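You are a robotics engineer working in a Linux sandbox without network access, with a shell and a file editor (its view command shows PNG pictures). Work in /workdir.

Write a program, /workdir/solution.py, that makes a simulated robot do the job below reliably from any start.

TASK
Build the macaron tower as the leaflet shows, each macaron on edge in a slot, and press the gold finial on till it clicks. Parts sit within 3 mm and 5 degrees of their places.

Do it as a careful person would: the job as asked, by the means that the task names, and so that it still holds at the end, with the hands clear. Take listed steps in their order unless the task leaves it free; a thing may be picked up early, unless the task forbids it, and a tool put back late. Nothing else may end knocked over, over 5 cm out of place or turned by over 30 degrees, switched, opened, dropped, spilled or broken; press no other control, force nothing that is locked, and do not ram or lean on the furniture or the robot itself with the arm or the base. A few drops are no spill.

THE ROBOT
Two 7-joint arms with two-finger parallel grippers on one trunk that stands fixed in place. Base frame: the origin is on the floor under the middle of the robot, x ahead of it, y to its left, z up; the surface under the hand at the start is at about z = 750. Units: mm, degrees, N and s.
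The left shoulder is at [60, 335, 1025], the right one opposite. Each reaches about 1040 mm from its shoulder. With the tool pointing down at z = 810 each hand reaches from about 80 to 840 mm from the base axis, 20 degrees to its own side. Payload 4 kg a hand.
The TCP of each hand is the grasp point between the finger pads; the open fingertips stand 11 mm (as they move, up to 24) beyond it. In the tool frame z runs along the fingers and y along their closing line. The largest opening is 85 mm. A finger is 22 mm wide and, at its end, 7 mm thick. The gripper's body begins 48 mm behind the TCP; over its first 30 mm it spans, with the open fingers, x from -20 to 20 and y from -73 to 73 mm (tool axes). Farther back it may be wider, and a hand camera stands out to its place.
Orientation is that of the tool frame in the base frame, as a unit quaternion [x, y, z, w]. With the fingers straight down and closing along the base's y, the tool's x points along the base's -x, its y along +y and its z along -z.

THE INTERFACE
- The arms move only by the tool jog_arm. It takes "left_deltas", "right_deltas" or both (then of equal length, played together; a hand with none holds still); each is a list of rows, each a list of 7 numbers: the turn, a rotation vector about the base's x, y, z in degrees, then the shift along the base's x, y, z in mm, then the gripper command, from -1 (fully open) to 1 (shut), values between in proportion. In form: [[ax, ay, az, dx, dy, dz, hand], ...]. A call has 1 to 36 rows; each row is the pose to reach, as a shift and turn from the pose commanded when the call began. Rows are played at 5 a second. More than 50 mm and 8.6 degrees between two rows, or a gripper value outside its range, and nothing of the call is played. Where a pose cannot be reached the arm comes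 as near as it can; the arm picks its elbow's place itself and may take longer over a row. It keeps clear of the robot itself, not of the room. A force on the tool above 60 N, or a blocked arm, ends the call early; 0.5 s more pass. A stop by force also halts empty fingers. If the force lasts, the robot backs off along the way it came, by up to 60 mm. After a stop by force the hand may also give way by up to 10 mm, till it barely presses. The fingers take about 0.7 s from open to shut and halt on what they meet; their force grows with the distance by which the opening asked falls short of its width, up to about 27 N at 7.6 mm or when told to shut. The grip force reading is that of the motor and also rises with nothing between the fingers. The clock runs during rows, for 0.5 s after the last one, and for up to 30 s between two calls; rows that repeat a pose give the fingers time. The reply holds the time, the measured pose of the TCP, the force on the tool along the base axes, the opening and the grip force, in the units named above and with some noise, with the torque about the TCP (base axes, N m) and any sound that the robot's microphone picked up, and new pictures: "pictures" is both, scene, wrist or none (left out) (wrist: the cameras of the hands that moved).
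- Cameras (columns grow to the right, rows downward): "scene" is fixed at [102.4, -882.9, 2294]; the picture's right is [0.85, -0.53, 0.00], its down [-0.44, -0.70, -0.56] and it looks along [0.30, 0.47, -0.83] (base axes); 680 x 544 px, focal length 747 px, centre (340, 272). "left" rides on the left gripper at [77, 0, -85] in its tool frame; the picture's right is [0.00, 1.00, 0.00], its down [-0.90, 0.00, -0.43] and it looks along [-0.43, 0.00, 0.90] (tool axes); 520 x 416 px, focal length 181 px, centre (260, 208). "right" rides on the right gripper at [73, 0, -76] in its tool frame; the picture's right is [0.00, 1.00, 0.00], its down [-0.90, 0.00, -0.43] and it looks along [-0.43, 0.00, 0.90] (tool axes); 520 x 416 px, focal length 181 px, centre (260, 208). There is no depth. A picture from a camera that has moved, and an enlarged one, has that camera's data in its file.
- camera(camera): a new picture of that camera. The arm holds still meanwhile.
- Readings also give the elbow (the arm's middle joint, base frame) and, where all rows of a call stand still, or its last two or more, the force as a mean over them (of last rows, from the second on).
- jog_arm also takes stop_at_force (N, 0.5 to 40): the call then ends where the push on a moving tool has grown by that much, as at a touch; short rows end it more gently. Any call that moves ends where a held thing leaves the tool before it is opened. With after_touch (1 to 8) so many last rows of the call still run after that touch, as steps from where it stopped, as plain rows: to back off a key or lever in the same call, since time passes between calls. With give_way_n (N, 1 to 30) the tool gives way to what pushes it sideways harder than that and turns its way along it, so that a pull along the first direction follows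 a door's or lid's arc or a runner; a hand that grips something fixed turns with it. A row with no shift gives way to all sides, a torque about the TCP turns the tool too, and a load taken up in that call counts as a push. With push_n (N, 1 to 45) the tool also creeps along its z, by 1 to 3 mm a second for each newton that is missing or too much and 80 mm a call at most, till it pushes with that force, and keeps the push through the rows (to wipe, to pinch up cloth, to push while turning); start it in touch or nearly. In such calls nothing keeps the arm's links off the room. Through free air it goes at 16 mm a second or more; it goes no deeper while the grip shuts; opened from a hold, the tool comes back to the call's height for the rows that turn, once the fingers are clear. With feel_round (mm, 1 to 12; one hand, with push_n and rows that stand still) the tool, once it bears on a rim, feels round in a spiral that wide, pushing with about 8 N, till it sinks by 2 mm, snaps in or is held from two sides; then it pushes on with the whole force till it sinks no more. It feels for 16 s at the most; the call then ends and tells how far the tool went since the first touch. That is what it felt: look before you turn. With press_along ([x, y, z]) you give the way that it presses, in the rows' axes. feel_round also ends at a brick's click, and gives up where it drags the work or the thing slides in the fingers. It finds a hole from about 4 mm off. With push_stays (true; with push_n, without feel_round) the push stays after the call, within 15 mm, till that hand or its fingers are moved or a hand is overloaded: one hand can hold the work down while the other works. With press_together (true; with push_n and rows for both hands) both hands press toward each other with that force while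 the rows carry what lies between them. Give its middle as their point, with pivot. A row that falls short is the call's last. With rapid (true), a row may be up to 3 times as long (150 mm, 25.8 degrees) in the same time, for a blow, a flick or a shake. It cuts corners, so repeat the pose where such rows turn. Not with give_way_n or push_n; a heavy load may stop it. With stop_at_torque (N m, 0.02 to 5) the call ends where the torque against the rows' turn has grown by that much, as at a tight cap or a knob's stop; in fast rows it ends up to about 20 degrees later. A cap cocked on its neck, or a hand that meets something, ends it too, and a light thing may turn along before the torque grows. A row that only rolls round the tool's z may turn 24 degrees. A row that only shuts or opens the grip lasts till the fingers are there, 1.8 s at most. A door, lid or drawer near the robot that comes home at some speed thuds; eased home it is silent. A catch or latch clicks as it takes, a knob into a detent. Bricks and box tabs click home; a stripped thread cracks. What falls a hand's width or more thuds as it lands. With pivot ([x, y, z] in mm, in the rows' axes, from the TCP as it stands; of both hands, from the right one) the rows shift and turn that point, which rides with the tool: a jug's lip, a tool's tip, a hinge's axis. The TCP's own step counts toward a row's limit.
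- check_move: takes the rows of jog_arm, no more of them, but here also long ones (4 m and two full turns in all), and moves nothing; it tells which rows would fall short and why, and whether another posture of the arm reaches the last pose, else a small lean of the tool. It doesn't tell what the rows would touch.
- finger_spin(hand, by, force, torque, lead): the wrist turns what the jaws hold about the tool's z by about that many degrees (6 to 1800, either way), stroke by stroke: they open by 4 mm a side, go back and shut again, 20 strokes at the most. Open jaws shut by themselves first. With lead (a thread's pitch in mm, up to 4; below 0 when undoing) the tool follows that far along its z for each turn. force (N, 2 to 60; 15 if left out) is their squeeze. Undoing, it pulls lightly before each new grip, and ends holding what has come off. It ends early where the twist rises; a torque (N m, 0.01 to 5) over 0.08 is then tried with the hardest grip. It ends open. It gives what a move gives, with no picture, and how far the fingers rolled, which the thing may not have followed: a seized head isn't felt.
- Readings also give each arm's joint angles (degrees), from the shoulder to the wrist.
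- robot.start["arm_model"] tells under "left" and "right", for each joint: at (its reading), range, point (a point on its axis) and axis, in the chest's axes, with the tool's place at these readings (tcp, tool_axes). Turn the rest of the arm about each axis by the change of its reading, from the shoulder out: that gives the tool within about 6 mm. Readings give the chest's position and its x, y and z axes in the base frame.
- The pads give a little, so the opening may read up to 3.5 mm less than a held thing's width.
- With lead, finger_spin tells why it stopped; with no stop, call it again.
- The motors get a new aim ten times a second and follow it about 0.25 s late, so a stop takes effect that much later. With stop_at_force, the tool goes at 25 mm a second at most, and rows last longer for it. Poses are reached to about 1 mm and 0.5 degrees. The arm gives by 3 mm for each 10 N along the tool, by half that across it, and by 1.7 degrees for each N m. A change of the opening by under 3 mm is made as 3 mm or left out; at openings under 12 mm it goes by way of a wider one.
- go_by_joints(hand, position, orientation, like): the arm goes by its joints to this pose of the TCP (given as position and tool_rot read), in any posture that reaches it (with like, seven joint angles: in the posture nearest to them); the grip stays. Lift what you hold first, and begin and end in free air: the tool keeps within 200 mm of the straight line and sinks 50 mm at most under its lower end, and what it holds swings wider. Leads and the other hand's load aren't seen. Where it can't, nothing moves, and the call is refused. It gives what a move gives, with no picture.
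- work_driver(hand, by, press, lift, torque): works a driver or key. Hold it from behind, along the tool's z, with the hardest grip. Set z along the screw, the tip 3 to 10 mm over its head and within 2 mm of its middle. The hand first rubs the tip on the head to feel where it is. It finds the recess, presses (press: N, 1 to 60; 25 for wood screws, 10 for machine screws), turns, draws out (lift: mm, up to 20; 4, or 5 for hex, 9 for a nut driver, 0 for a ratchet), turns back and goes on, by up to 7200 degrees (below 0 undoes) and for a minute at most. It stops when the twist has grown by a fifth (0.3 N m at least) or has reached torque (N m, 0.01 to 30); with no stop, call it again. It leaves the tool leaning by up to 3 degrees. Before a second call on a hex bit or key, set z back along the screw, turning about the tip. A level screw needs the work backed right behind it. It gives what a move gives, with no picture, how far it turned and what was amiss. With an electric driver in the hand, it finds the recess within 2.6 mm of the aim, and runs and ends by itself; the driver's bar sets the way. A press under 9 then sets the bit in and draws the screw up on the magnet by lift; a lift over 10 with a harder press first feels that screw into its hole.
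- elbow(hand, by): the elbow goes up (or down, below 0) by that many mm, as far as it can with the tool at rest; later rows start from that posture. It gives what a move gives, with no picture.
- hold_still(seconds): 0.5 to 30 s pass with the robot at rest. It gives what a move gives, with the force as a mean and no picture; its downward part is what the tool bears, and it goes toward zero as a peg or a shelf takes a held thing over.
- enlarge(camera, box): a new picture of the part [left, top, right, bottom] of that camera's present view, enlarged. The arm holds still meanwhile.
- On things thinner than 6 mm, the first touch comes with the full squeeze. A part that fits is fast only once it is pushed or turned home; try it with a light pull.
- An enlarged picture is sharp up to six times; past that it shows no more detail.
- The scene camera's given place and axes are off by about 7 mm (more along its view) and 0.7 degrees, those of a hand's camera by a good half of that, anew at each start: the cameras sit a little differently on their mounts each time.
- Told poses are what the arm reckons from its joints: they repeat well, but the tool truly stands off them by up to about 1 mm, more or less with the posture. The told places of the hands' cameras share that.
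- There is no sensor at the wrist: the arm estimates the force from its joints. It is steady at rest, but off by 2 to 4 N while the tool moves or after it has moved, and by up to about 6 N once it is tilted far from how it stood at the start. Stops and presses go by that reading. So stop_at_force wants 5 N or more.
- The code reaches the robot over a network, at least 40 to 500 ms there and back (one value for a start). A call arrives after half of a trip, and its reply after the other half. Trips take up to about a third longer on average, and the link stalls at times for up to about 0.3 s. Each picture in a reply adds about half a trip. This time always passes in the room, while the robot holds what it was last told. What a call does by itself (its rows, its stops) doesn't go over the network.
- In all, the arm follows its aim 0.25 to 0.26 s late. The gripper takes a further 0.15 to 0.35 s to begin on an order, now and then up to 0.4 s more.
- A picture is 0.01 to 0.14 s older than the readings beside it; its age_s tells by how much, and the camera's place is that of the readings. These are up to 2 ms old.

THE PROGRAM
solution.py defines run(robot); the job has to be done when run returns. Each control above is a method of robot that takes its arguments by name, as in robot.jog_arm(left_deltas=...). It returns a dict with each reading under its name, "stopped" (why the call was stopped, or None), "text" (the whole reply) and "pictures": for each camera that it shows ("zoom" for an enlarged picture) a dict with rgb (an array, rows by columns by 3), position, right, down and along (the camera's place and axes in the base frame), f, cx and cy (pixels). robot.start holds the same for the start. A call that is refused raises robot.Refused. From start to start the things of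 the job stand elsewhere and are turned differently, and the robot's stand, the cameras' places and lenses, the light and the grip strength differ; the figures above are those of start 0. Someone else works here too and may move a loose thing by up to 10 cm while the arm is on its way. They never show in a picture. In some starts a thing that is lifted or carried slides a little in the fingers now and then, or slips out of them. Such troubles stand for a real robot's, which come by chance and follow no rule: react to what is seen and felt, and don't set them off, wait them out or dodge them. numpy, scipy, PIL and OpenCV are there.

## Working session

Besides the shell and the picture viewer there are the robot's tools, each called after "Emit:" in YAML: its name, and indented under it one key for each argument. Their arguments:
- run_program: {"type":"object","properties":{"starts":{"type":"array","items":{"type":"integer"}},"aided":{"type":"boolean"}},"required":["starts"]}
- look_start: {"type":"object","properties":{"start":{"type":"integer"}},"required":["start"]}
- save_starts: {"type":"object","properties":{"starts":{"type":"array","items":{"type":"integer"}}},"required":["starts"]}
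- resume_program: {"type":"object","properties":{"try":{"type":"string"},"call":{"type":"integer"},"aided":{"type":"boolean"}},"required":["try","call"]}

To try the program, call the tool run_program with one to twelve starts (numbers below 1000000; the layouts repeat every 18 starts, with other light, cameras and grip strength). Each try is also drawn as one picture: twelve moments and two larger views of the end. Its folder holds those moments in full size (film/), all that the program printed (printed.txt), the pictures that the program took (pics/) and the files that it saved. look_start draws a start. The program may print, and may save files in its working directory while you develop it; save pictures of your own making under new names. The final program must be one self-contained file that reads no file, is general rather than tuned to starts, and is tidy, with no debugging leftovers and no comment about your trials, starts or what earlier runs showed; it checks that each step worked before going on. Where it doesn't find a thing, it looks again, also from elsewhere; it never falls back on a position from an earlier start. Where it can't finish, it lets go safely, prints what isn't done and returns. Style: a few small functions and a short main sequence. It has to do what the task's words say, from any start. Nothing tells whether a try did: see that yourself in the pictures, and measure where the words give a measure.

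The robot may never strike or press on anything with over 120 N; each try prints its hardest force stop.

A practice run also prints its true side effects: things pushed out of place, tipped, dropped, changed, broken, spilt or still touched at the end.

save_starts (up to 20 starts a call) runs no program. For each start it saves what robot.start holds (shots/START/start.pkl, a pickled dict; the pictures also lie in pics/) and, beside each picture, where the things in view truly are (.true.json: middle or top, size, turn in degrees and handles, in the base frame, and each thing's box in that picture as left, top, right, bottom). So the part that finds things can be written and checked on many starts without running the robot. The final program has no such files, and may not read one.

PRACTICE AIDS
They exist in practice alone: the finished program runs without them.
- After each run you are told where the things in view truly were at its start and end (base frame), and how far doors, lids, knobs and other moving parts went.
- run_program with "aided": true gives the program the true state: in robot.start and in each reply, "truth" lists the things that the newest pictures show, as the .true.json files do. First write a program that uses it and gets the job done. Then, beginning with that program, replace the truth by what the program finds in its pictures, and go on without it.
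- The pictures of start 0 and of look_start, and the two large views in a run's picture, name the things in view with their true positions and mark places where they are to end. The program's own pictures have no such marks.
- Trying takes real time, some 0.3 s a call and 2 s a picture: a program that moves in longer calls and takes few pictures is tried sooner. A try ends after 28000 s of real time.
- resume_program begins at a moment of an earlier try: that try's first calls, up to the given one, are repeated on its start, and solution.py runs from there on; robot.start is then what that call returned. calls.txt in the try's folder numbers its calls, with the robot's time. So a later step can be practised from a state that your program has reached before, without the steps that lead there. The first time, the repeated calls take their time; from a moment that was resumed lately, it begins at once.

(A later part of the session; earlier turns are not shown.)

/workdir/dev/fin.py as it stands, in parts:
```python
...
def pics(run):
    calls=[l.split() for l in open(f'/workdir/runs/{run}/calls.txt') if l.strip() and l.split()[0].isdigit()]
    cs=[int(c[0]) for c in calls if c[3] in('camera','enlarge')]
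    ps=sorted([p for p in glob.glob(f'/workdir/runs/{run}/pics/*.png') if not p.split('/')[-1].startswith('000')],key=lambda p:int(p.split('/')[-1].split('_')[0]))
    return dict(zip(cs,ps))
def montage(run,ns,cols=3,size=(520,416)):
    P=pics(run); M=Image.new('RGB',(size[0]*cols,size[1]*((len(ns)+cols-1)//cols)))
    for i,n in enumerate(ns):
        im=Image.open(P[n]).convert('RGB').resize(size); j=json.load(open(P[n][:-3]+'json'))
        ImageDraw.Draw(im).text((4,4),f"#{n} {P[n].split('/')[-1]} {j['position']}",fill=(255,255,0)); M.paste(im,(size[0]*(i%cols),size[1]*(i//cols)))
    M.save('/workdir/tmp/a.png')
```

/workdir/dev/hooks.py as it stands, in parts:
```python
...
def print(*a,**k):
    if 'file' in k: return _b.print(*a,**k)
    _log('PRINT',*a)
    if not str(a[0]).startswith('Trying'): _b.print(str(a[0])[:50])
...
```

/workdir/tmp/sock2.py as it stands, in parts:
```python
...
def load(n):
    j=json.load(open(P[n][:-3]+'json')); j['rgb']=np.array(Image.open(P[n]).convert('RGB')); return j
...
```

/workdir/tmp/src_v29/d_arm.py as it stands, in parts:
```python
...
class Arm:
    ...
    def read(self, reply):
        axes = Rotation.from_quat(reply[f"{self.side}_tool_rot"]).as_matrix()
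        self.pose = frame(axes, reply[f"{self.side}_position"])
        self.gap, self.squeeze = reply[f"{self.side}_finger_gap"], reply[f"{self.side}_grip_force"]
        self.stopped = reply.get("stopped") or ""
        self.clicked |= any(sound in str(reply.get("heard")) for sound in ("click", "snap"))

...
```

Emit:
run_program:
  starts: [720,721,722,723,724,725,726,727,728,729,730,731]

```text
start 720: the program ran to its end; ended at 977 s after 837 calls; force stops 0; side effects: none; picture: runs/056_start720/film.png
truly, at the start (base frame, mm): tower base middle [640.0, -13.0, 773.0], turned -80.0 degrees; tower column middle [435.0, 233.0, 776.0], turned -134.0 degrees; large tier middle [768.0, 252.0, 768.0], turned -90.0 degrees; tower column middle [521.0, -397.0, 776.0], turned -154.0 degrees; small tier middle [753.0, -338.0, 768.0], turned -76.0 degrees; purple macaron middle [559.0, 274.0, 780.0], turned 3.0 degrees; purple macaron middle [483.0, -258.0, 780.0], turned 11.0 degrees; purple macaron middle [639.0, 162.0, 780.0], turned 3.0 degrees; purple macaron middle [545.0, -187.0, 780.0], turned 11.0 degrees; purple macaron middle [565.0, 158.0, 780.0], turned 3.0 degrees; teal macaron middle [556.0, -244.0, 780.0], turned 11.0 degrees; teal macaron middle [562.0, 216.0, 780.0], turned 3.0 degrees; teal macaron middle [633.0, 278.0, 780.0], turned 3.0 degrees; teal macaron middle [494.0, -315.0, 780.0], turned 11.0 degrees; white macaron middle [473.0, -201.0, 780.0], turned 11.0 degrees; white macaron middle [636.0, 220.0, 780.0], turned 3.0 degrees
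truly, at the end (base frame, mm): tower base middle [640.0, -13.0, 773.0], turned -80.0 degrees; large tier middle [640.0, -14.0, 842.0], turned -80.0 degrees; small tier middle [641.0, -14.0, 906.0], turned -81.0 degrees; purple macaron middle [701.0, -44.0, 784.0], turned -26.0 degrees; purple macaron middle [570.0, -25.0, 784.0], turned 10.0 degrees; teal macaron middle [588.0, -23.0, 848.0], turned 10.0 degrees; teal macaron middle [631.0, 41.0, 848.0], turned -80.0 degrees; white macaron middle [655.0, 25.0, 912.0], turned 69.0 degrees; white macaron middle [668.0, -46.0, 912.0], turned -51.0 degrees; white macaron middle [603.0, -20.0, 912.0], turned 9.0 degrees; tower finial middle [641.0, -14.0, 941.0], turned -117.0 degrees; macaron rack middle [520.0, -251.0, 763.0], turned -79.0 degrees; macaron rack middle [599.0, 218.0, 763.0], turned -87.0 degrees
The tower is built.

start 721: the program ran to its end; ended at 1040 s after 775 calls; force stops 0; side effects: none; picture: runs/056_start721/film.png
truly, at the start (base frame, mm): tower base middle [510.0, -61.0, 773.0], turned -98.0 degrees; tower column middle [471.0, 127.0, 776.0], turned -66.0 degrees; large tier middle [834.0, 288.0, 768.0], turned 123.0 degrees; tower column middle [409.0, -442.0, 776.0], turned 105.0 degrees; small tier middle [745.0, -240.0, 768.0], turned 100.0 degrees; purple macaron middle [551.0, 210.0, 780.0], turned 9.0 degrees; purple macaron middle [481.0, -307.0, 780.0], turned 20.0 degrees; purple macaron middle [641.0, 107.0, 780.0], turned 9.0 degrees; purple macaron middle [531.0, -227.0, 780.0], turned 20.0 degrees; purple macaron middle [568.0, 95.0, 780.0], turned 9.0 degrees; teal macaron middle [550.0, -281.0, 780.0], turned 20.0 degrees; teal macaron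 middle [560.0, 153.0, 780.0], turned 9.0 degrees; teal macaron middle [624.0, 221.0, 780.0], turned 9.0 degrees; teal macaron middle [501.0, -361.0, 780.0], turned 20.0 degrees; white macaron middle [461.0, -252.0, 780.0], turned 20.0 degrees; white macaron middle [633.0, 164.0, 780.0], turned 9.0 degrees
truly, at the end (base frame, mm): tower base middle [510.0, -61.0, 773.0], turned -98.0 degrees; large tier middle [510.0, -62.0, 842.0], turned -8.0 degrees; small tier middle [510.0, -61.0, 906.0], turned 142.0 degrees; purple macaron middle [478.0, -125.0, 784.0], turned 64.0 degrees; purple macaron middle [497.0, 8.0, 784.0], turned -81.0 degrees; purple macaron middle [560.0, -108.0, 784.0], turned -44.0 degrees; purple macaron middle [439.0, -52.0, 784.0], turned -8.0 degrees; teal macaron middle [501.0, -116.0, 848.0], turned 82.0 degrees; teal macaron middle [455.0, -53.0, 848.0], turned -8.0 degrees; teal macaron middle [563.0, -70.0, 848.0], turned -8.0 degrees; white macaron middle [469.0, -55.0, 912.0], turned -7.0 degrees; white macaron middle [526.0, -99.0, 912.0], turned -68.0 degrees; white macaron middle [535.0, -28.0, 912.0], turned 52.0 degrees; tower finial middle [510.0, -61.0, 941.0], turned -74.0 degrees; macaron rack middle [516.0, -294.0, 763.0], turned -70.0 degrees; macaron rack middle [596.0, 158.0, 763.0], turned -81.0 degrees
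The tower is built.

start 722: the program ran to its end; ended at 1162 s after 867 calls; force stops 0; side effects: none; picture: runs/056_start722/film.png
truly, at the start (base frame, mm): tower base middle [690.0, 49.0, 773.0], turned -176.0 degrees; tower column middle [523.0, 388.0, 776.0], turned 75.0 degrees; large tier middle [832.0, 389.0, 768.0], turned 18.0 degrees; tower column middle [403.0, -264.0, 776.0], turned -7.0 degrees; small tier middle [854.0, -260.0, 768.0], turned 154.0 degrees; purple macaron middle [553.0, 318.0, 780.0], turned 0.0 degrees; purple macaron middle [557.0, -189.0, 780.0], turned -33.0 degrees; purple macaron middle [627.0, 202.0, 780.0], turned 0.0 degrees; purple macaron middle [650.0, -180.0, 780.0], turned -33.0 degrees; purple macaron middle [553.0, 202.0, 780.0], turned 0.0 degrees; teal macaron middle [619.0, -229.0, 780.0], turned -33.0 degrees; teal macaron middle [553.0, 260.0, 780.0], turned 0.0 degrees; teal macaron middle [627.0, 318.0, 780.0], turned 0.0 degrees; teal macaron middle [525.0, -238.0, 780.0], turned -33.0 degrees; white macaron middle [588.0, -141.0, 780.0], turned -33.0 degrees; white macaron middle [627.0, 260.0, 780.0], turned 0.0 degrees
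truly, at the end (base frame, mm): tower base middle [690.0, 49.0, 773.0], turned -176.0 degrees; large tier middle [691.0, 48.0, 842.0], turned -13.0 degrees; small tier middle [692.0, 49.0, 906.0], turned 136.0 degrees; purple macaron middle [623.0, 65.0, 784.0], turned -15.0 degrees; purple macaron middle [653.0, -9.0, 784.0], turned 58.0 degrees; purple macaron middle [686.0, 118.0, 784.0], turned -86.0 degrees; teal macaron middle [679.0, -6.0, 848.0], turned 77.0 degrees; teal macaron middle [639.0, 60.0, 848.0], turned -13.0 degrees; teal macaron middle [703.0, 102.0, 848.0], turned 77.0 degrees; white macaron middle [719.0, 79.0, 912.0], turned 46.0 degrees; white macaron middle [702.0, 12.0, 912.0], turned -74.0 degrees; white macaron middle [652.0, 60.0, 912.0], turned -14.0 degrees; tower finial middle [692.0, 49.0, 941.0], turned -99.0 degrees; macaron rack middle [590.0, 260.0, 763.0], turned -90.0 degrees; macaron rack middle [588.0, -209.0, 763.0], turned -123.0 degrees
Trying again: the column slipped out of the fingers.
The tower is built.

start 723: the program ran to its end; ended at 1046 s after 812 calls; force stops 0; side effects: none; picture: runs/056_start723/film.png
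truly, at the start (base frame, mm): tower base middle [625.0, -61.0, 773.0], turned 93.0 degrees; tower column middle [508.0, 101.0, 776.0], turned 44.0 degrees; large tier middle [876.0, 292.0, 768.0], turned -11.0 degrees; tower column middle [502.0, -448.0, 776.0], turned -142.0 degrees; small tier middle [684.0, -271.0, 768.0], turned 75.0 degrees; purple macaron middle [598.0, 213.0, 780.0], turned -3.0 degrees; purple macaron middle [456.0, -290.0, 780.0], turned 4.0 degrees; purple macaron middle [667.0, 93.0, 780.0], turned -3.0 degrees; purple macaron middle [526.0, -227.0, 780.0], turned 4.0 degrees; purple macaron middle [593.0, 97.0, 780.0], turned -3.0 degrees; teal macaron middle [530.0, -285.0, 780.0], turned 4.0 degrees; teal macaron middle [595.0, 155.0, 780.0], turned -3.0 degrees; teal macaron middle [672.0, 209.0, 780.0], turned -3.0 degrees; teal macaron middle [461.0, -348.0, 780.0], turned 4.0 degrees; white macaron middle [452.0, -232.0, 780.0], turned 4.0 degrees; white macaron middle [669.0, 151.0, 780.0], turned -3.0 degrees
truly, at the end (base frame, mm): tower base middle [625.0, -61.0, 773.0], turned 93.0 degrees; large tier middle [625.0, -61.0, 842.0], turned -124.0 degrees; small tier middle [626.0, -60.0, 906.0], turned 117.0 degrees; purple macaron middle [567.0, -23.0, 784.0], turned -34.0 degrees; purple macaron middle [642.0, 5.0, 784.0], turned -105.0 degrees; purple macaron middle [570.0, -105.0, 784.0], turned 38.0 degrees; teal macaron middle [595.0, -104.0, 848.0], turned 55.0 degrees; teal macaron middle [581.0, -31.0, 848.0], turned -34.0 degrees; teal macaron middle [654.0, -17.0, 848.0], turned 56.0 degrees; white macaron middle [660.0, -42.0, 912.0], turned 27.0 degrees; white macaron middle [593.0, -39.0, 912.0], turned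 -33.0 degrees; white macaron middle [623.0, -100.0, 912.0], turned 88.0 degrees; tower finial middle [626.0, -60.0, 941.0], turned 79.0 degrees; macaron rack middle [493.0, -287.0, 763.0], turned -86.0 degrees
The tower is built.

start 724: the program ran to its end; ended at 1061 s after 861 calls; force stops 0; side effects: none; picture: runs/056_start724/film.png
truly, at the start (base frame, mm): tower base middle [574.0, -3.0, 773.0], turned -100.0 degrees; tower column middle [739.0, 282.0, 776.0], turned -176.0 degrees; large tier middle [815.0, 93.0, 768.0], turned -79.0 degrees; tower column middle [676.0, -419.0, 776.0], turned 96.0 degrees; small tier middle [798.0, -327.0, 768.0], turned -75.0 degrees; purple macaron middle [594.0, 298.0, 780.0], turned -7.0 degrees; purple macaron middle [566.0, -221.0, 780.0], turned -2.0 degrees; purple macaron middle [653.0, 174.0, 780.0], turned -7.0 degrees; purple macaron middle [642.0, -165.0, 780.0], turned -2.0 degrees; purple macaron middle [580.0, 183.0, 780.0], turned -7.0 degrees; teal macaron middle [640.0, -223.0, 780.0], turned -2.0 degrees; teal macaron middle [587.0, 241.0, 780.0], turned -7.0 degrees; teal macaron middle [668.0, 289.0, 780.0], turned -7.0 degrees; teal macaron middle [564.0, -278.0, 780.0], turned -2.0 degrees; white macaron middle [568.0, -163.0, 780.0], turned -2.0 degrees; white macaron middle [660.0, 231.0, 780.0], turned -7.0 degrees
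truly, at the end (base frame, mm): tower base middle [574.0, -3.0, 773.0], turned -100.0 degrees; large tier middle [574.0, -4.0, 842.0], turned -100.0 degrees; small tier middle [574.0, -3.0, 906.0], turned 20.0 degrees; purple macaron middle [504.0, 10.0, 784.0], turned -10.0 degrees; purple macaron middle [542.0, -65.0, 784.0], turned 62.0 degrees; purple macaron middle [622.0, -53.0, 784.0], turned -46.0 degrees; teal macaron middle [628.0, -14.0, 848.0], turned -10.0 degrees; teal macaron middle [520.0, 6.0, 848.0], turned -11.0 degrees; teal macaron middle [565.0, -56.0, 848.0], turned 81.0 degrees; white macaron middle [600.0, 29.0, 912.0], turned 50.0 degrees; white macaron middle [588.0, -42.0, 912.0], turned -69.0 degrees; white macaron middle [534.0, 3.0, 912.0], turned -10.0 degrees; tower finial middle [574.0, -3.0, 941.0], turned -62.0 degrees; macaron rack middle [603.0, -222.0, 763.0], turned -92.0 degrees; macaron rack middle [624.0, 236.0, 763.0], turned -97.0 degrees
Trying again: the finial slipped out of the fingers.
The tower is built.

start 725: the program ran to its end; ended at 855 s after 768 calls; force stops 0; side effects: none; picture: runs/056_start725/film.png
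truly, at the start (base frame, mm): tower base middle [649.0, 0.0, 773.0], turned -86.0 degrees; tower column middle [478.0, 115.0, 776.0], turned 92.0 degrees; large tier middle [807.0, 357.0, 768.0], turned 156.0 degrees; tower column middle [727.0, -179.0, 776.0], turned -166.0 degrees; small tier middle [774.0, -359.0, 768.0], turned 1.0 degrees; purple macaron middle [569.0, 290.0, 780.0], turned -10.0 degrees; purple macaron middle [464.0, -243.0, 780.0], turned 18.0 degrees; purple macaron middle [621.0, 163.0, 780.0], turned -10.0 degrees; purple macaron middle [516.0, -165.0, 780.0], turned 18.0 degrees; purple macaron middle [548.0, 176.0, 780.0], turned -10.0 degrees; teal macaron middle [534.0, -221.0, 780.0], turned 18.0 degrees; teal macaron middle [558.0, 233.0, 780.0], turned -10.0 degrees; teal macaron middle [642.0, 277.0, 780.0], turned -10.0 degrees; teal macaron middle [481.0, -298.0, 780.0], turned 18.0 degrees; white macaron middle [446.0, -188.0, 780.0], turned 18.0 degrees; white macaron middle [631.0, 220.0, 780.0], turned -10.0 degrees
truly, at the end (base frame, mm): tower base middle [649.0, 0.0, 773.0], turned -86.0 degrees; large tier middle [650.0, 0.0, 842.0], turned 94.0 degrees; small tier middle [650.0, 1.0, 906.0], turned 36.0 degrees; purple macaron middle [580.0, -5.0, 784.0], turned 4.0 degrees; purple macaron middle [631.0, -68.0, 784.0], turned 75.0 degrees; purple macaron middle [707.0, -36.0, 784.0], turned -32.0 degrees; teal macaron middle [654.0, -52.0, 848.0], turned 94.0 degrees; teal macaron middle [597.0, -4.0, 848.0], turned 4.0 degrees; white macaron middle [666.0, 36.0, 912.0], turned 66.0 degrees; white macaron middle [675.0, -33.0, 912.0], turned -54.0 degrees; white macaron middle [612.0, -2.0, 912.0], turned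 6.0 degrees; tower finial middle [650.0, 1.0, 941.0], turned -90.0 degrees; macaron rack middle [499.0, -232.0, 763.0], turned -72.0 degrees; macaron rack middle [595.0, 227.0, 763.0], turned -100.0 degrees
The tower is built.

start 726: the program ran to its end; ended at 1358 s after 1049 calls; force stops 0; side effects: none; picture: runs/056_start726/film.png
truly, at the start (base frame, mm): tower base middle [654.0, 44.0, 773.0], turned -91.0 degrees; tower column middle [480.0, 49.0, 776.0], turned -98.0 degrees; large tier middle [778.0, 384.0, 768.0], turned 99.0 degrees; tower column middle [386.0, -331.0, 776.0], turned -59.0 degrees; small tier middle [740.0, -155.0, 768.0], turned -94.0 degrees; purple macaron middle [480.0, 328.0, 780.0], turned -18.0 degrees; purple macaron middle [499.0, -172.0, 780.0], turned -4.0 degrees; purple macaron middle [514.0, 195.0, 780.0], turned -18.0 degrees; purple macaron middle [577.0, -119.0, 780.0], turned -4.0 degrees; purple macaron middle [444.0, 218.0, 780.0], turned -18.0 degrees; teal macaron middle [573.0, -177.0, 780.0], turned -4.0 degrees; teal macaron middle [462.0, 273.0, 780.0], turned -18.0 degrees; teal macaron middle [550.0, 305.0, 780.0], turned -18.0 degrees; teal macaron middle [495.0, -230.0, 780.0], turned -4.0 degrees; white macaron middle [503.0, -114.0, 780.0], turned -4.0 degrees; white macaron middle [532.0, 250.0, 780.0], turned -18.0 degrees
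truly, at the end (base frame, mm): tower base middle [654.0, 44.0, 773.0], turned -91.0 degrees; large tier middle [654.0, 44.0, 842.0], turned 88.0 degrees; small tier middle [655.0, 44.0, 906.0], turned -90.0 degrees; purple macaron middle [584.0, 45.0, 784.0], turned -1.0 degrees; purple macaron middle [632.0, -21.0, 784.0], turned 71.0 degrees; purple macaron middle [709.0, 2.0, 784.0], turned -36.0 degrees; teal macaron middle [651.0, -12.0, 848.0], turned 88.0 degrees; teal macaron middle [707.0, 41.0, 848.0], turned -2.0 degrees; teal macaron middle [602.0, 46.0, 848.0], turned -2.0 degrees; white macaron middle [674.0, 78.0, 912.0], turned 59.0 degrees; white macaron middle [674.0, 11.0, 912.0], turned -60.0 degrees; white macaron middle [616.0, 44.0, 912.0], turned 0.0 degrees; tower finial middle [655.0, 44.0, 941.0], turned 19.0 degrees; macaron rack middle [497.0, 262.0, 763.0], turned -108.0 degrees; macaron rack middle [536.0, -174.0, 763.0], turned -94.0 degrees
Trying again: the column slipped out of the fingers.
Trying again: the column slipped out of the fingers.
Trying again: the column slipped out of the fingers.
The tower is built.

start 727: the program ran to its end; ended at 974 s after 805 calls; force stops 0; side effects: none; picture: runs/056_start727/film.png
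truly, at the start (base frame, mm): tower base middle [612.0, -49.0, 773.0], turned -89.0 degrees; tower column middle [528.0, 335.0, 776.0], turned -113.0 degrees; large tier middle [801.0, 275.0, 768.0], turned -24.0 degrees; tower column middle [698.0, -550.0, 776.0], turned 13.0 degrees; small tier middle [828.0, -391.0, 768.0], turned -135.0 degrees; purple macaron middle [532.0, 230.0, 780.0], turned -10.0 degrees; purple macaron middle [451.0, -298.0, 780.0], turned 34.0 degrees; purple macaron middle [584.0, 103.0, 780.0], turned -10.0 degrees; purple macaron middle [480.0, -208.0, 780.0], turned 34.0 degrees; purple macaron middle [512.0, 116.0, 780.0], turned -10.0 degrees; teal macaron middle [513.0, -256.0, 780.0], turned 34.0 degrees; teal macaron middle [522.0, 173.0, 780.0], turned -10.0 degrees; teal macaron middle [605.0, 217.0, 780.0], turned -10.0 degrees; teal macaron middle [484.0, -346.0, 780.0], turned 34.0 degrees; white macaron middle [419.0, -250.0, 780.0], turned 34.0 degrees; white macaron middle [595.0, 160.0, 780.0], turned -10.0 degrees
truly, at the end (base frame, mm): tower base middle [612.0, -49.0, 773.0], turned -89.0 degrees; large tier middle [612.0, -50.0, 842.0], turned -89.0 degrees; small tier middle [613.0, -49.0, 906.0], turned -90.0 degrees; purple macaron middle [668.0, -88.0, 784.0], turned -35.0 degrees; purple macaron middle [542.0, -50.0, 784.0], turned 2.0 degrees; purple macaron middle [591.0, -116.0, 784.0], turned 73.0 degrees; teal macaron middle [668.0, -48.0, 848.0], turned 1.0 degrees; teal macaron middle [559.0, -51.0, 848.0], turned 2.0 degrees; teal macaron middle [614.0, -103.0, 848.0], turned 91.0 degrees; white macaron middle [633.0, -15.0, 912.0], turned 59.0 degrees; white macaron middle [632.0, -83.0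, 912.0], turned -60.0 degrees; white macaron middle [575.0, -49.0, 912.0], turned 0.0 degrees; tower finial middle [613.0, -49.0, 941.0], turned -82.0 degrees; macaron rack middle [482.0, -277.0, 763.0], turned -56.0 degrees; macaron rack middle [558.0, 164.0, 763.0], turned -100.0 degrees
The tower is built.

start 728: the program ran to its end; ended at 927 s after 794 calls; force stops 0; side effects: none; picture: runs/056_start728/film.png
truly, at the start (base frame, mm): tower base middle [701.0, 37.0, 773.0], turned 82.0 degrees; tower column middle [410.0, 263.0, 776.0], turned -82.0 degrees; large tier middle [586.0, 476.0, 768.0], turned 12.0 degrees; tower column middle [592.0, -204.0, 776.0], turned -41.0 degrees; small tier middle [884.0, -275.0, 768.0], turned 98.0 degrees; purple macaron middle [536.0, 310.0, 780.0], turned 13.0 degrees; purple macaron middle [453.0, -69.0, 780.0], turned 9.0 degrees; purple macaron middle [635.0, 214.0, 780.0], turned 13.0 degrees; purple macaron middle [517.0, 0.0, 780.0], turned 9.0 degrees; purple macaron middle [563.0, 197.0, 780.0], turned 13.0 degrees; teal macaron middle [526.0, -58.0, 780.0], turned 9.0 degrees; teal macaron middle [550.0, 254.0, 780.0], turned 13.0 degrees; teal macaron middle [608.0, 327.0, 780.0], turned 13.0 degrees; teal macaron middle [462.0, -127.0, 780.0], turned 9.0 degrees; white macaron middle [444.0, -12.0, 780.0], turned 9.0 degrees; white macaron middle [622.0, 271.0, 780.0], turned 13.0 degrees
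truly, at the end (base frame, mm): tower base middle [701.0, 37.0, 773.0], turned 82.0 degrees; large tier middle [701.0, 36.0, 842.0], turned -61.0 degrees; small tier middle [701.0, 37.0, 906.0], turned 179.0 degrees; purple macaron middle [651.0, 85.0, 784.0], turned -44.0 degrees; purple macaron middle [640.0, 5.0, 784.0], turned 28.0 degrees; purple macaron middle [712.0, -32.0, 784.0], turned -80.0 degrees; purple macaron middle [732.0, 101.0, 784.0], turned 63.0 degrees; teal macaron middle [748.0, 62.0, 848.0], turned 29.0 degrees; teal macaron middle [675.0, 82.0, 848.0], turned -61.0 degrees; teal macaron middle [653.0, 9.0, 848.0], turned 29.0 degrees; white macaron middle [702.0, 78.0, 912.0], turned -91.0 degrees; white macaron middle [735.0, 16.0, 912.0], turned -31.0 degrees; white macaron middle [667.0, 19.0, 912.0], turned 29.0 degrees; tower finial middle [701.0, 37.0, 941.0], turned 95.0 degrees; macaron rack middle [586.0, 262.0, 763.0], turned -77.0 degrees
The tower is built.

start 729: the program ran to its end; ended at 1069 s after 807 calls; force stops 0; side effects: none; picture: runs/056_start729/film.png
truly, at the start (base frame, mm): tower base middle [595.0, -15.0, 773.0], turned 88.0 degrees; tower column middle [687.0, 387.0, 776.0], turned -25.0 degrees; large tier middle [865.0, 343.0, 768.0], turned -82.0 degrees; tower column middle [489.0, -381.0, 776.0], turned 93.0 degrees; small tier middle [769.0, -319.0, 768.0], turned 5.0 degrees; purple macaron middle [572.0, 286.0, 780.0], turned 4.0 degrees; purple macaron middle [527.0, -257.0, 780.0], turned -5.0 degrees; purple macaron middle [653.0, 175.0, 780.0], turned 4.0 degrees; purple macaron middle [606.0, -206.0, 780.0], turned -5.0 degrees; purple macaron middle [579.0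, 170.0, 780.0], turned 4.0 degrees; teal macaron middle [601.0, -264.0, 780.0], turned -5.0 degrees; teal macaron middle [575.0, 228.0, 780.0], turned 4.0 degrees; teal macaron middle [645.0, 291.0, 780.0], turned 4.0 degrees; teal macaron middle [522.0, -315.0, 780.0], turned -5.0 degrees; white macaron middle [533.0, -199.0, 780.0], turned -5.0 degrees; white macaron middle [649.0, 233.0, 780.0], turned 4.0 degrees
truly, at the end (base frame, mm): tower base middle [595.0, -15.0, 773.0], turned 88.0 degrees; large tier middle [595.0, -15.0, 842.0], turned -147.0 degrees; small tier middle [595.0, -16.0, 906.0], turned 64.0 degrees; purple macaron middle [540.0, 28.0, 784.0], turned -39.0 degrees; purple macaron middle [614.0, -83.0, 784.0], turned 105.0 degrees; purple macaron middle [536.0, -54.0, 784.0], turned 34.0 degrees; teal macaron middle [551.0, -45.0, 848.0], turned 33.0 degrees; white macaron middle [562.0, -37.0, 912.0], turned 34.0 degrees; white macaron middle [591.0, 26.0, 912.0], turned -86.0 degrees; white macaron middle [631.0, -33.0, 912.0], turned -26.0 degrees; tower finial middle [595.0, -16.0, 941.0], turned -69.0 degrees; macaron rack middle [564.0, -261.0, 763.0], turned -95.0 degrees; macaron rack middle [612.0, 230.0, 763.0], turned -86.0 degrees
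The tower is built.

start 730: the program ran to its end; ended at 1745 s after 1125 calls; force stops 0; side effects: tw finial on the floor; picture: runs/056_start730/film.png
truly, at the start (base frame, mm): tower base middle [722.0, 45.0, 773.0], turned -94.0 degrees; tower column middle [639.0, 414.0, 776.0], turned 11.0 degrees; large tier middle [834.0, 386.0, 768.0], turned -86.0 degrees; tower column middle [592.0, -365.0, 776.0], turned -100.0 degrees; small tier middle [850.0, -330.0, 768.0], turned -143.0 degrees; purple macaron middle [554.0, 308.0, 780.0], turned 15.0 degrees; purple macaron middle [554.0, -213.0, 780.0], turned -3.0 degrees; purple macaron middle [655.0, 215.0, 780.0], turned 15.0 degrees; purple macaron middle [630.0, -159.0, 780.0], turned -3.0 degrees; purple macaron middle [584.0, 196.0, 780.0], turned 15.0 degrees; teal macaron middle [628.0, -217.0, 780.0], turned -3.0 degrees; teal macaron middle [569.0, 252.0, 780.0], turned 15.0 degrees; teal macaron middle [625.0, 327.0, 780.0], turned 15.0 degrees; teal macaron middle [551.0, -271.0, 780.0], turned -3.0 degrees; white macaron middle [556.0, -155.0, 780.0], turned -3.0 degrees; white macaron middle [640.0, 271.0, 780.0], turned 15.0 degrees
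truly, at the end (base frame, mm): tower base middle [643.0, 2.0, 773.0], turned -92.0 degrees; large tier middle [644.0, 2.0, 842.0], turned 177.0 degrees; small tier middle [644.0, 3.0, 906.0], turned -93.0 degrees; purple macaron middle [572.0, 4.0, 784.0], turned -2.0 degrees; purple macaron middle [624.0, 69.0, 784.0], turned -74.0 degrees; purple macaron middle [619.0, -62.0, 784.0], turned 70.0 degrees; purple macaron middle [697.0, -40.0, 784.0], turned -38.0 degrees; teal macaron middle [591.0, 5.0, 848.0], turned -3.0 degrees; teal macaron middle [646.0, 54.0, 848.0], turned -93.0 degrees; teal macaron middle [641.0, -53.0, 848.0], turned 87.0 degrees; white macaron middle [603.0, 5.0, 912.0], turned -3.0 degrees; white macaron middle [661.0, -32.0, 912.0], turned -62.0 degrees; white macaron middle [666.0, 38.0, 912.0], turned 57.0 degrees; macaron rack middle [605.0, 261.0, 763.0], turned -75.0 degrees; macaron rack middle [591.0, -214.0, 763.0], turned -93.0 degrees
Trying again: the base is no longer where it was.
Trying again: the small tier slipped out of the fingers.
Trying again: the finial slipped out of the fingers.
Trying again: the finial is out of sight.
Trying again: the finial is out of sight.
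Trying again: the finial is out of sight.
Trying again: the finial is out of sight.
Trying again: the finial is out of sight.
Trying again: the finial is out of sight.
Stopped: the finial is out of sight. Not done: set the finial, press the finial home.

start 731: the program ran to its end; ended at 922 s after 804 calls; force stops 0; side effects: none; picture: runs/056_start731/film.png
truly, at the start (base frame, mm): tower base middle [696.0, 36.0, 773.0], turned -92.0 degrees; tower column middle [815.0, 423.0, 776.0], turned -82.0 degrees; large tier middle [857.0, 292.0, 768.0], turned -89.0 degrees; tower column middle [666.0, -437.0, 776.0], turned 85.0 degrees; small tier middle [867.0, -319.0, 768.0], turned 2.0 degrees; purple macaron middle [644.0, 343.0, 780.0], turned -10.0 degrees; purple macaron middle [653.0, -180.0, 780.0], turned 0.0 degrees; purple macaron middle [697.0, 216.0, 780.0], turned -10.0 degrees; purple macaron middle [727.0, -122.0, 780.0], turned 0.0 degrees; purple macaron middle [624.0, 229.0, 780.0], turned -10.0 degrees; teal macaron middle [727.0, -180.0, 780.0], turned 0.0 degrees; teal macaron middle [634.0, 286.0, 780.0], turned -10.0 degrees; teal macaron middle [717.0, 331.0, 780.0], turned -10.0 degrees; teal macaron middle [653.0, -238.0, 780.0], turned 0.0 degrees; white macaron middle [653.0, -122.0, 780.0], turned 0.0 degrees; white macaron middle [707.0, 273.0, 780.0], turned -10.0 degrees
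truly, at the end (base frame, mm): tower base middle [696.0, 36.0, 773.0], turned -92.0 degrees; large tier middle [696.0, 36.0, 842.0], turned -90.0 degrees; small tier middle [697.0, 36.0, 906.0], turned 28.0 degrees; purple macaron middle [627.0, 39.0, 784.0], turned -2.0 degrees; purple macaron middle [753.0, 74.0, 784.0], turned 34.0 degrees; purple macaron middle [677.0, 103.0, 784.0], turned -74.0 degrees; teal macaron middle [697.0, 91.0, 848.0], turned -91.0 degrees; teal macaron middle [644.0, 35.0, 848.0], turned 0.0 degrees; white macaron middle [656.0, 38.0, 912.0], turned -2.0 degrees; white macaron middle [716.0, 1.0, 912.0], turned -63.0 degrees; white macaron middle [718.0, 68.0, 912.0], turned 58.0 degrees; tower finial middle [697.0, 36.0, 941.0], turned 14.0 degrees
The tower is built.
```

View /workdir/runs/056_start730/film.png

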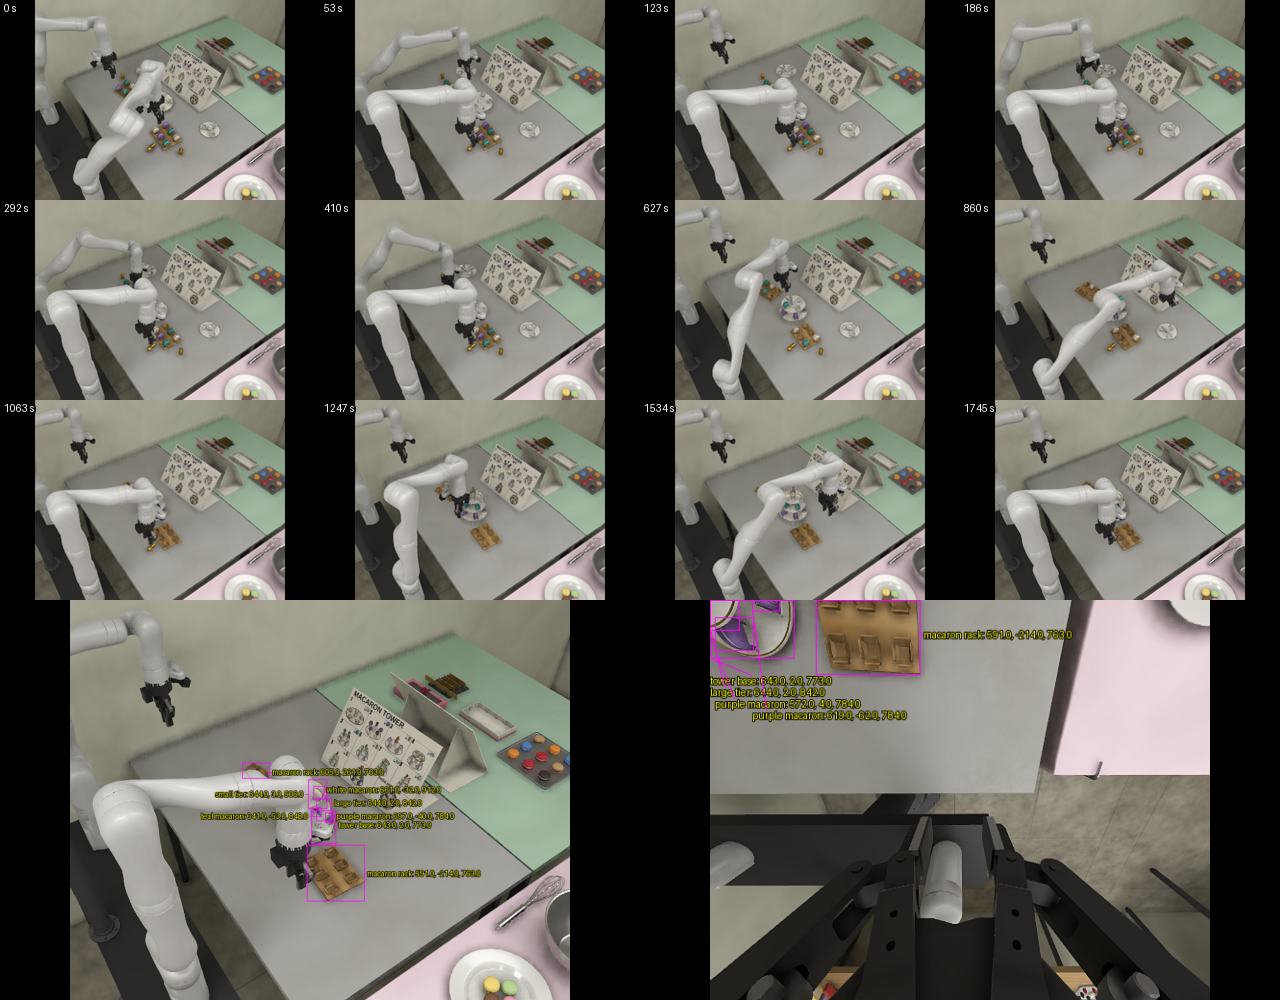

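```bash
cd /workdir; ls runs/056_start730; cat dev/fin.py; grep -n -i -E 'left the tool|thud|click' runs/056_start730/calls.txt | cut -c1-260; head -3 runs/056_start730/calls.txt | cut -c1-300
```

```text
calls.txt
film
film.png
pics
printed.txt
solution.py
"""helpers for runs of the final build: pictures by call number"""
exec(open('/workdir/dev/t1.py').read())
import json
from PIL import Image,ImageDraw
def pics(run):
    calls=[l.split() for l in open(f'/workdir/runs/{run}/calls.txt') if l.strip() and l.split()[0].isdigit()]
    cs=[int(c[0]) for c in calls if c[3] in('camera','enlarge')]
    ps=sorted([p for p in glob.glob(f'/workdir/runs/{run}/pics/*.png') if not p.split('/')[-1].startswith('000')],key=lambda p:int(p.split('/')[-1].split('_')[0]))
    return dict(zip(cs,ps))
def montage(run,ns,cols=3,size=(520,416)):
    P=pics(run); M=Image.new('RGB',(size[0]*cols,size[1]*((len(ns)+cols-1)//cols)))
    for i,n in enumerate(ns):
        im=Image.open(P[n]).convert('RGB').resize(size); j=json.load(open(P[n][:-3]+'json'))
        ImageDraw.Draw(im).text((4,4),f"#{n} {P[n].split('/')[-1]} {j['position']}",fill=(255,255,0)); M.paste(im,(size[0]*(i%cols),size[1]*(i//cols)))
    M.save('/workdir/tmp/a.png')
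1 7.6 s go_by_joints
2 13.0 s go_by_joints
3 13.3 s camera
```

```bash
cd /workdir && awk '$2>1030 && $2<1125' runs/056_start730/calls.txt | tr '\n' ';' ; echo; python3 - <<'E'
exec(open('dev/fin.py').read())
P=pics('056_start730')
calls={int(l.split()[0]):float(l.split()[1]) for l in open('runs/056_start730/calls.txt') if l.strip() and l.split()[0].isdigit()}
for n,p in P.items():
    if 1030<calls[n]<1125:
        j=json.load(open(p[:-3]+'json')); print(n,calls[n],p.split('/')[-1],j['position'])
E
```

```text
781 1031.1 s hold_still;782 1032.5 s hold_still;783 1033.7 s hold_still;784 1035.0 s hold_still;785 1036.8 s jog_arm;786 1037.1 s camera;787 1037.5 s enlarge;788 1039.0 s jog_arm;789 1042.2 s jog_arm;790 1042.5 s camera;791 1043.0 s enlarge;792 1043.4 s camera;793 1043.9 s enlarge;794 1045.9 s jog_arm;795 1047.2 s jog_arm;796 1047.4 s camera;797 1047.8 s enlarge;798 1049.4 s jog_arm;799 1052.3 s jog_arm;800 1053.9 s jog_arm;801 1055.7 s jog_arm;802 1057.7 s jog_arm;803 1058.0 s camera;804 1058.5 s enlarge;805 1058.9 s camera;806 1059.3 s enlarge;807 1062.6 s go_by_joints;808 1065.9 s go_by_joints;809 1068.0 s jog_arm;810 1069.2 s jog_arm;811 1069.5 s camera;812 1069.9 s enlarge;813 1071.5 s jog_arm;814 1073.5 s jog_arm;815 1076.2 s jog_arm;816 1077.8 s jog_arm;817 1079.5 s jog_arm;818 1080.8 s hold_still;819 1082.1 s hold_still;820 1083.4 s hold_still;821 1084.7 s hold_still;822 1086.4 s jog_arm;823 1086.7 s camera;824 1087.1 s enlarge;825 1088.5 s jog_arm;826 1092.3 s jog_arm;827 1092.5 s camera;828 1092.9 s enlarge;829 1093.3 s camera;830 1093.7 s enlarge;831 1096.0 s jog_arm;832 1097.2 s jog_arm;833 1097.4 s camera;834 1097.8 s enlarge;835 1099.4 s jog_arm;836 1102.2 s jog_arm;837 1103.5 s hold_still;838 1104.8 s hold_still;839 1106.1 s hold_still;840 1107.4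 s hold_still;841 1107.7 s camera;842 1108.0 s enlarge;843 1109.8 s jog_arm;844 1111.6 s jog_arm;845 1113.6 s jog_arm;846 1113.9 s camera;847 1114.3 s enlarge;848 1114.8 s camera;849 1115.2 s enlarge;850 1122.5 s go_by_joints;851 1124.8 s jog_arm;
786 1037.1 837_right.png [701.2, -275.8, 932.5]
787 1037.5 838_zoom.png [701.2, -275.9, 932.3]
790 1042.5 841_right.png [641.3, -5.3, 1128.6]
791 1043.0 842_zoom.png [641.2, -4.9, 1128.3]
792 1043.4 843_right.png [641.2, -4.9, 1128.2]
793 1043.9 844_zoom.png [641.2, -4.9, 1128.3]
796 1047.4 847_right.png [695.8, 80.8, 1058.0]
797 1047.8 848_zoom.png [695.8, 80.8, 1058.2]
803 1058.0 854_right.png [640.4, -8.3, 1157.9]
804 1058.5 855_zoom.png [640.5, -8.2, 1157.8]
805 1058.9 856_right.png [640.5, -8.2, 1157.8]
806 1059.3 857_zoom.png [640.5, -8.2, 1157.8]
811 1069.5 863_left.png [714.9, 290.2, 961.4]
812 1069.9 864_zoom.png [714.8, 290.2, 961.4]
823 1086.7 875_left.png [715.6, 289.9, 931.2]
824 1087.1 876_zoom.png [715.6, 289.8, 931.1]
827 1092.5 879_left.png [635.1, 30.7, 1125.8]
828 1092.9 880_zoom.png [635.1, 30.8, 1125.6]
829 1093.3 881_left.png [635.1, 30.8, 1125.6]
830 1093.7 882_zoom.png [635.1, 30.8, 1125.7]
833 1097.4 885_left.png [686.2, -77.9, 1059.7]
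834 1097.8 886_zoom.png [686.2, -78.0, 1059.9]
841 1107.7 893_left.png [687.5, -79.6, 1032.5]
842 1108.0 894_zoom.png [687.5, -79.6, 1032.5]
846 1113.9 898_left.png [637.6, 18.6, 1156.1]
847 1114.3 899_zoom.png [637.7, 18.6, 1156.0]
848 1114.8 900_left.png [637.7, 18.6, 1155.9]
849 1115.2 901_zoom.png [637.7, 18.6, 1156.0]
```

```bash
cd /workdir && awk '$2>1120 && $2<1215' runs/056_start730/calls.txt | tr '\n' ';' ; echo; python3 - <<'E'
exec(open('dev/fin.py').read())
P=pics('056_start730')
calls={int(l.split()[0]):float(l.split()[1]) for l in open('runs/056_start730/calls.txt') if l.strip() and l.split()[0].isdigit()}
for n,p in P.items():
    if 1120<calls[n]<1200:
        j=json.load(open(p[:-3]+'json')); print(n,calls[n],p.split('/')[-1],j['position'])
E
```

```text
850 1122.5 s go_by_joints;851 1124.8 s jog_arm;852 1126.3 s jog_arm;853 1126.5 s camera;854 1126.9 s enlarge;855 1128.4 s jog_arm;856 1130.4 s jog_arm;857 1133.1 s jog_arm;858 1135.4 s jog_arm;859 1137.2 s jog_arm;860 1137.5 s camera;861 1138.0 s enlarge;862 1139.5 s jog_arm;863 1143.0 s jog_arm;864 1144.8 s jog_arm;865 1146.1 s hold_still;866 1147.3 s hold_still;867 1148.6 s hold_still;868 1149.9 s hold_still;869 1150.1 s camera;870 1150.5 s enlarge;871 1152.6 s jog_arm;872 1160.3 s go_by_joints;873 1160.6 s camera;874 1161.0 s enlarge;875 1161.5 s camera;876 1161.9 s enlarge;877 1162.4 s enlarge;878 1162.8 s enlarge;879 1163.3 s enlarge;880 1165.6 s go_by_joints;881 1166.0 s camera;882 1166.5 s enlarge;883 1169.4 s go_by_joints;884 1169.7 s camera;885 1175.3 s go_by_joints;886 1179.1 s go_by_joints;887 1179.5 s camera;888 1182.2 s go_by_joints;889 1182.5 s camera;890 1188.0 s go_by_joints;891 1191.8 s go_by_joints;892 1192.1 s camera;893 1192.6 s enlarge;894 1195.7 s go_by_joints;895 1196.0 s camera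;896 1203.7 s go_by_joints;897 1203.9 s camera;898 1206.8 s go_by_joints;899 1207.1 s camera;900 1214.3 s go_by_joints;901 1214.6 s camera;
853 1126.5 906_left.png [439.9, -246.9, 957.0]
854 1126.9 907_zoom.png [439.9, -246.9, 957.0]
860 1137.5 913_left.png [467.0, -240.8, 934.5]
861 1138.0 914_zoom.png [467.1, -240.8, 934.4]
869 1150.1 922_left.png [503.0, -140.5, 1014.0]
870 1150.5 923_zoom.png [503.0, -140.5, 1014.0]
873 1160.6 926_left.png [570.9, -34.6, 1195.1]
874 1161.0 927_zoom.png [570.9, -34.7, 1195.3]
875 1161.5 928_left.png [570.9, -34.7, 1195.3]
876 1161.9 929_zoom.png [570.9, -34.7, 1195.2]
877 1162.4 930_zoom.png [570.9, -34.7, 1195.2]
878 1162.8 931_zoom.png [570.9, -34.7, 1195.2]
879 1163.3 932_zoom.png [570.9, -34.7, 1195.2]
881 1166.0 934_left.png [540.5, 22.2, 1153.9]
882 1166.5 935_zoom.png [540.6, 22.1, 1153.8]
884 1169.7 937_left.png [539.9, 292.5, 1154.0]
887 1179.5 940_right.png [539.9, -22.8, 1155.1]
889 1182.5 943_right.png [539.7, -292.5, 1154.6]
892 1192.1 946_left.png [540.2, 22.4, 1154.0]
893 1192.6 947_zoom.png [540.3, 22.5, 1153.7]
895 1196.0 949_left.png [540.0, 292.3, 1154.5]
```

```bash
cd /workdir && python3 - <<'E'
exec(open('dev/fin.py').read())
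montage('056_start730',[853,860,861,869,873,881],cols=3)
E
```

```text
(no output)
```

View /workdir/tmp/a.png

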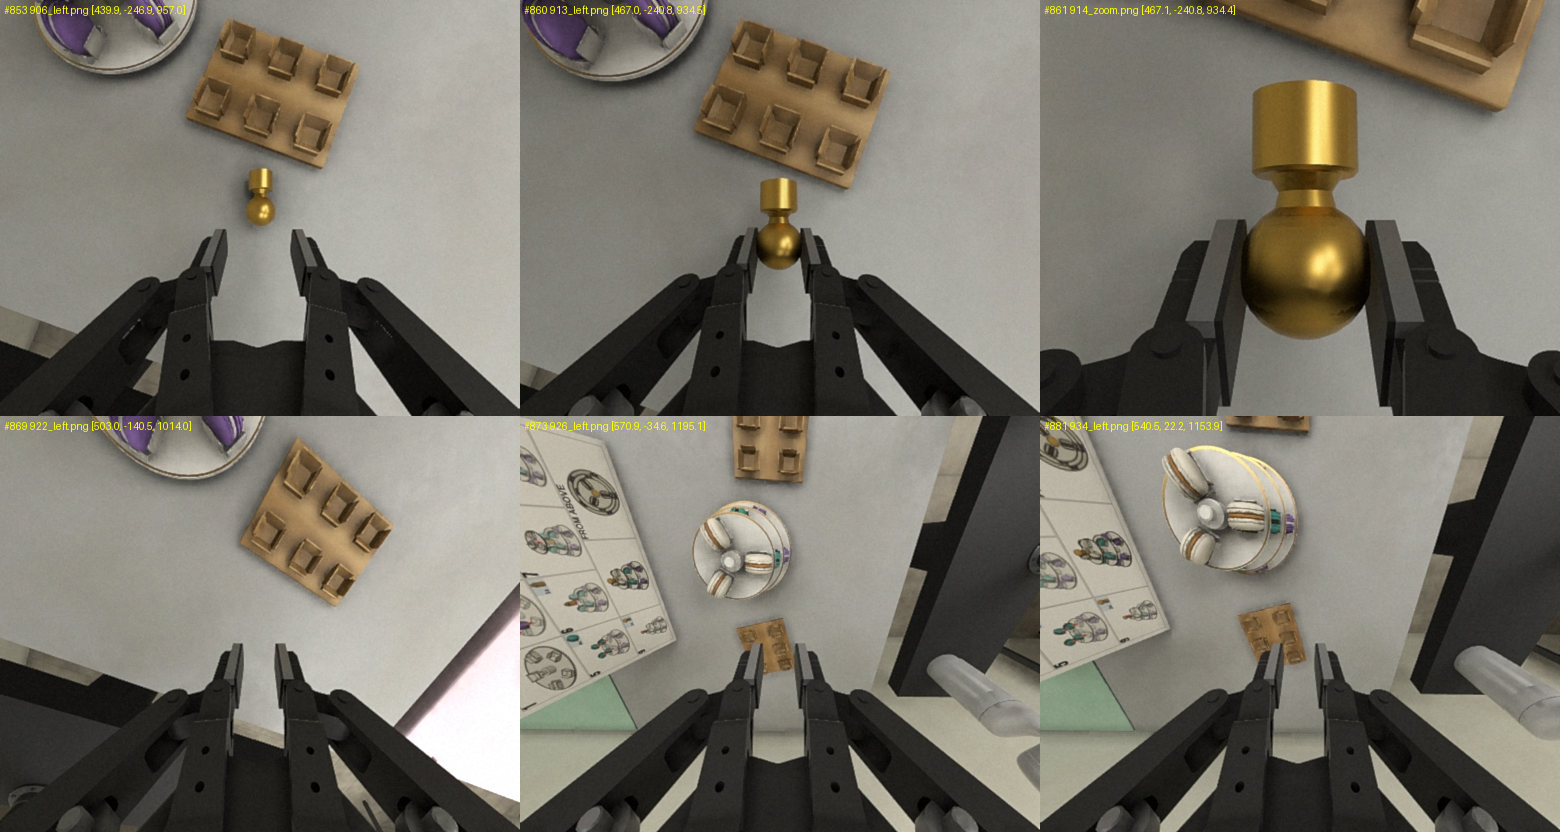

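```bash
cd /workdir && cat dev/ends.py; cat dev/full.py; sed -n '/w=lambda/,$p' tmp/m42.py; python3 dev/ends.py 056; python3 dev/full.py 056
```

```text
"""montage of the last moments: python3 dev/ends.py 042"""
import sys,glob
from PIL import Image,ImageDraw
ds=sorted(glob.glob(f'/workdir/runs/{sys.argv[1]}*'),key=lambda s:int(s.split('start')[1]))
W,H=440,352
M=Image.new('RGB',(W*4,H*((len(ds)+3)//4)))
for i,d in enumerate(ds):
    im=Image.open(sorted(glob.glob(d+'/film/*.png'))[-1]).convert('RGB'); w,h=im.size
    im=im.crop((int(.15*w),int(.2*h),int(.85*w),int(.9*h))).resize((W,H),Image.LANCZOS)
    ImageDraw.Draw(im).text((4,4),d.split('_')[-1],fill=(255,255,0)); M.paste(im,(W*(i%4),H*(i//4)))
M.save('/workdir/tmp/ends.png'); print(M.size,(w,h))
"""the hand-camera views of each plate when full: python3 dev/full.py 047"""
import sys,glob,json,cv2,numpy as np
from PIL import Image,ImageDraw
ds=sorted(glob.glob(f'/workdir/runs/{sys.argv[1]}*'),key=lambda s:int(s.split('start')[1]))
W,H=290,232; M=Image.new('RGB',(W*6,H*((len(ds)*2+5)//6)))
for i,d in enumerate(ds):
    best={}
    for p in sorted(glob.glob(d+'/pics/*_zoom.png'),key=lambda p:int(p.split('/')[-1].split('_')[0])):
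        j=json.load(open(p[:-3]+'json'))
        if j['position'][2]<950: continue
        a=np.float32(Image.open(p).convert('RGB').resize((130,104))); r,g,b=a.transpose(2,0,1); l=a.mean(2)+10
        m={'p':((r+b)/2-g)/l>.2,'t':((g-r)/l>.45)}
        for k,n,o in(('p',5,'t'),('t',4,None)):
            m[k][-12:]=0; c,_,st,_=cv2.connectedComponentsWithStats(cv2.morphologyEx(np.uint8(m[k]),cv2.MORPH_CLOSE,np.ones((5,5))))
            big=np.sort(st[1:,4])[::-1]
            if len(big)>=n and big[n-1]>best.get(k,(0,))[0] and big[0]<900: best[k]=(big[n-1],p)
    for q,k in enumerate('pt'):
        if k in best:
            im=Image.open(best[k][1]).convert('RGB').resize((W,H),Image.LANCZOS); ImageDraw.Draw(im).text((3,3),d.split('_')[-1]+' '+best[k][1].split('/')[-1],fill=(255,255,0)); n=2*i+q; M.paste(im,(W*(n%6),H*(n//6)))
M.save('/workdir/tmp/full.png')
w=lambda a,m:(a+m/2)%m-m/2
for s,(B,L,S,F,P,T,W) in R.items():
    d=[];a=[];db=[]
    front=min((B[2]-90+72*k for k in range(5)),key=lambda t:np.cos(np.radians(t)))
    for pl,ms,n,r in((B,P,5,70),(L,T,4,54),(S,W,3,40)):
        for x,y,t in ms:
            for store,c,y0 in((d,pl,pl[2]-90),(db,B,front)):
                k=round(w(np.degrees(np.arctan2(y-pl[1],x-pl[0]))-y0,360)/(360/n)); an=y0+k*360/n
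                store.append(np.hypot(x-c[0]-r*np.cos(np.radians(an)),y-c[1]-r*np.sin(np.radians(an))))
            a.append(abs(w(t-an,180)))
    print(s,'macaron vs own slot %.1f  vs base %.1f  turn %.0f'%(max(d),max(db),max(a)),'| tiers off axis',[round(np.hypot(p[0]-B[0],p[1]-B[1]),1) for p in(L,S)],'turn',w(L[2]-90-front,90),w(S[2]-90-front,120))
(1760, 1056) (640, 400)
```

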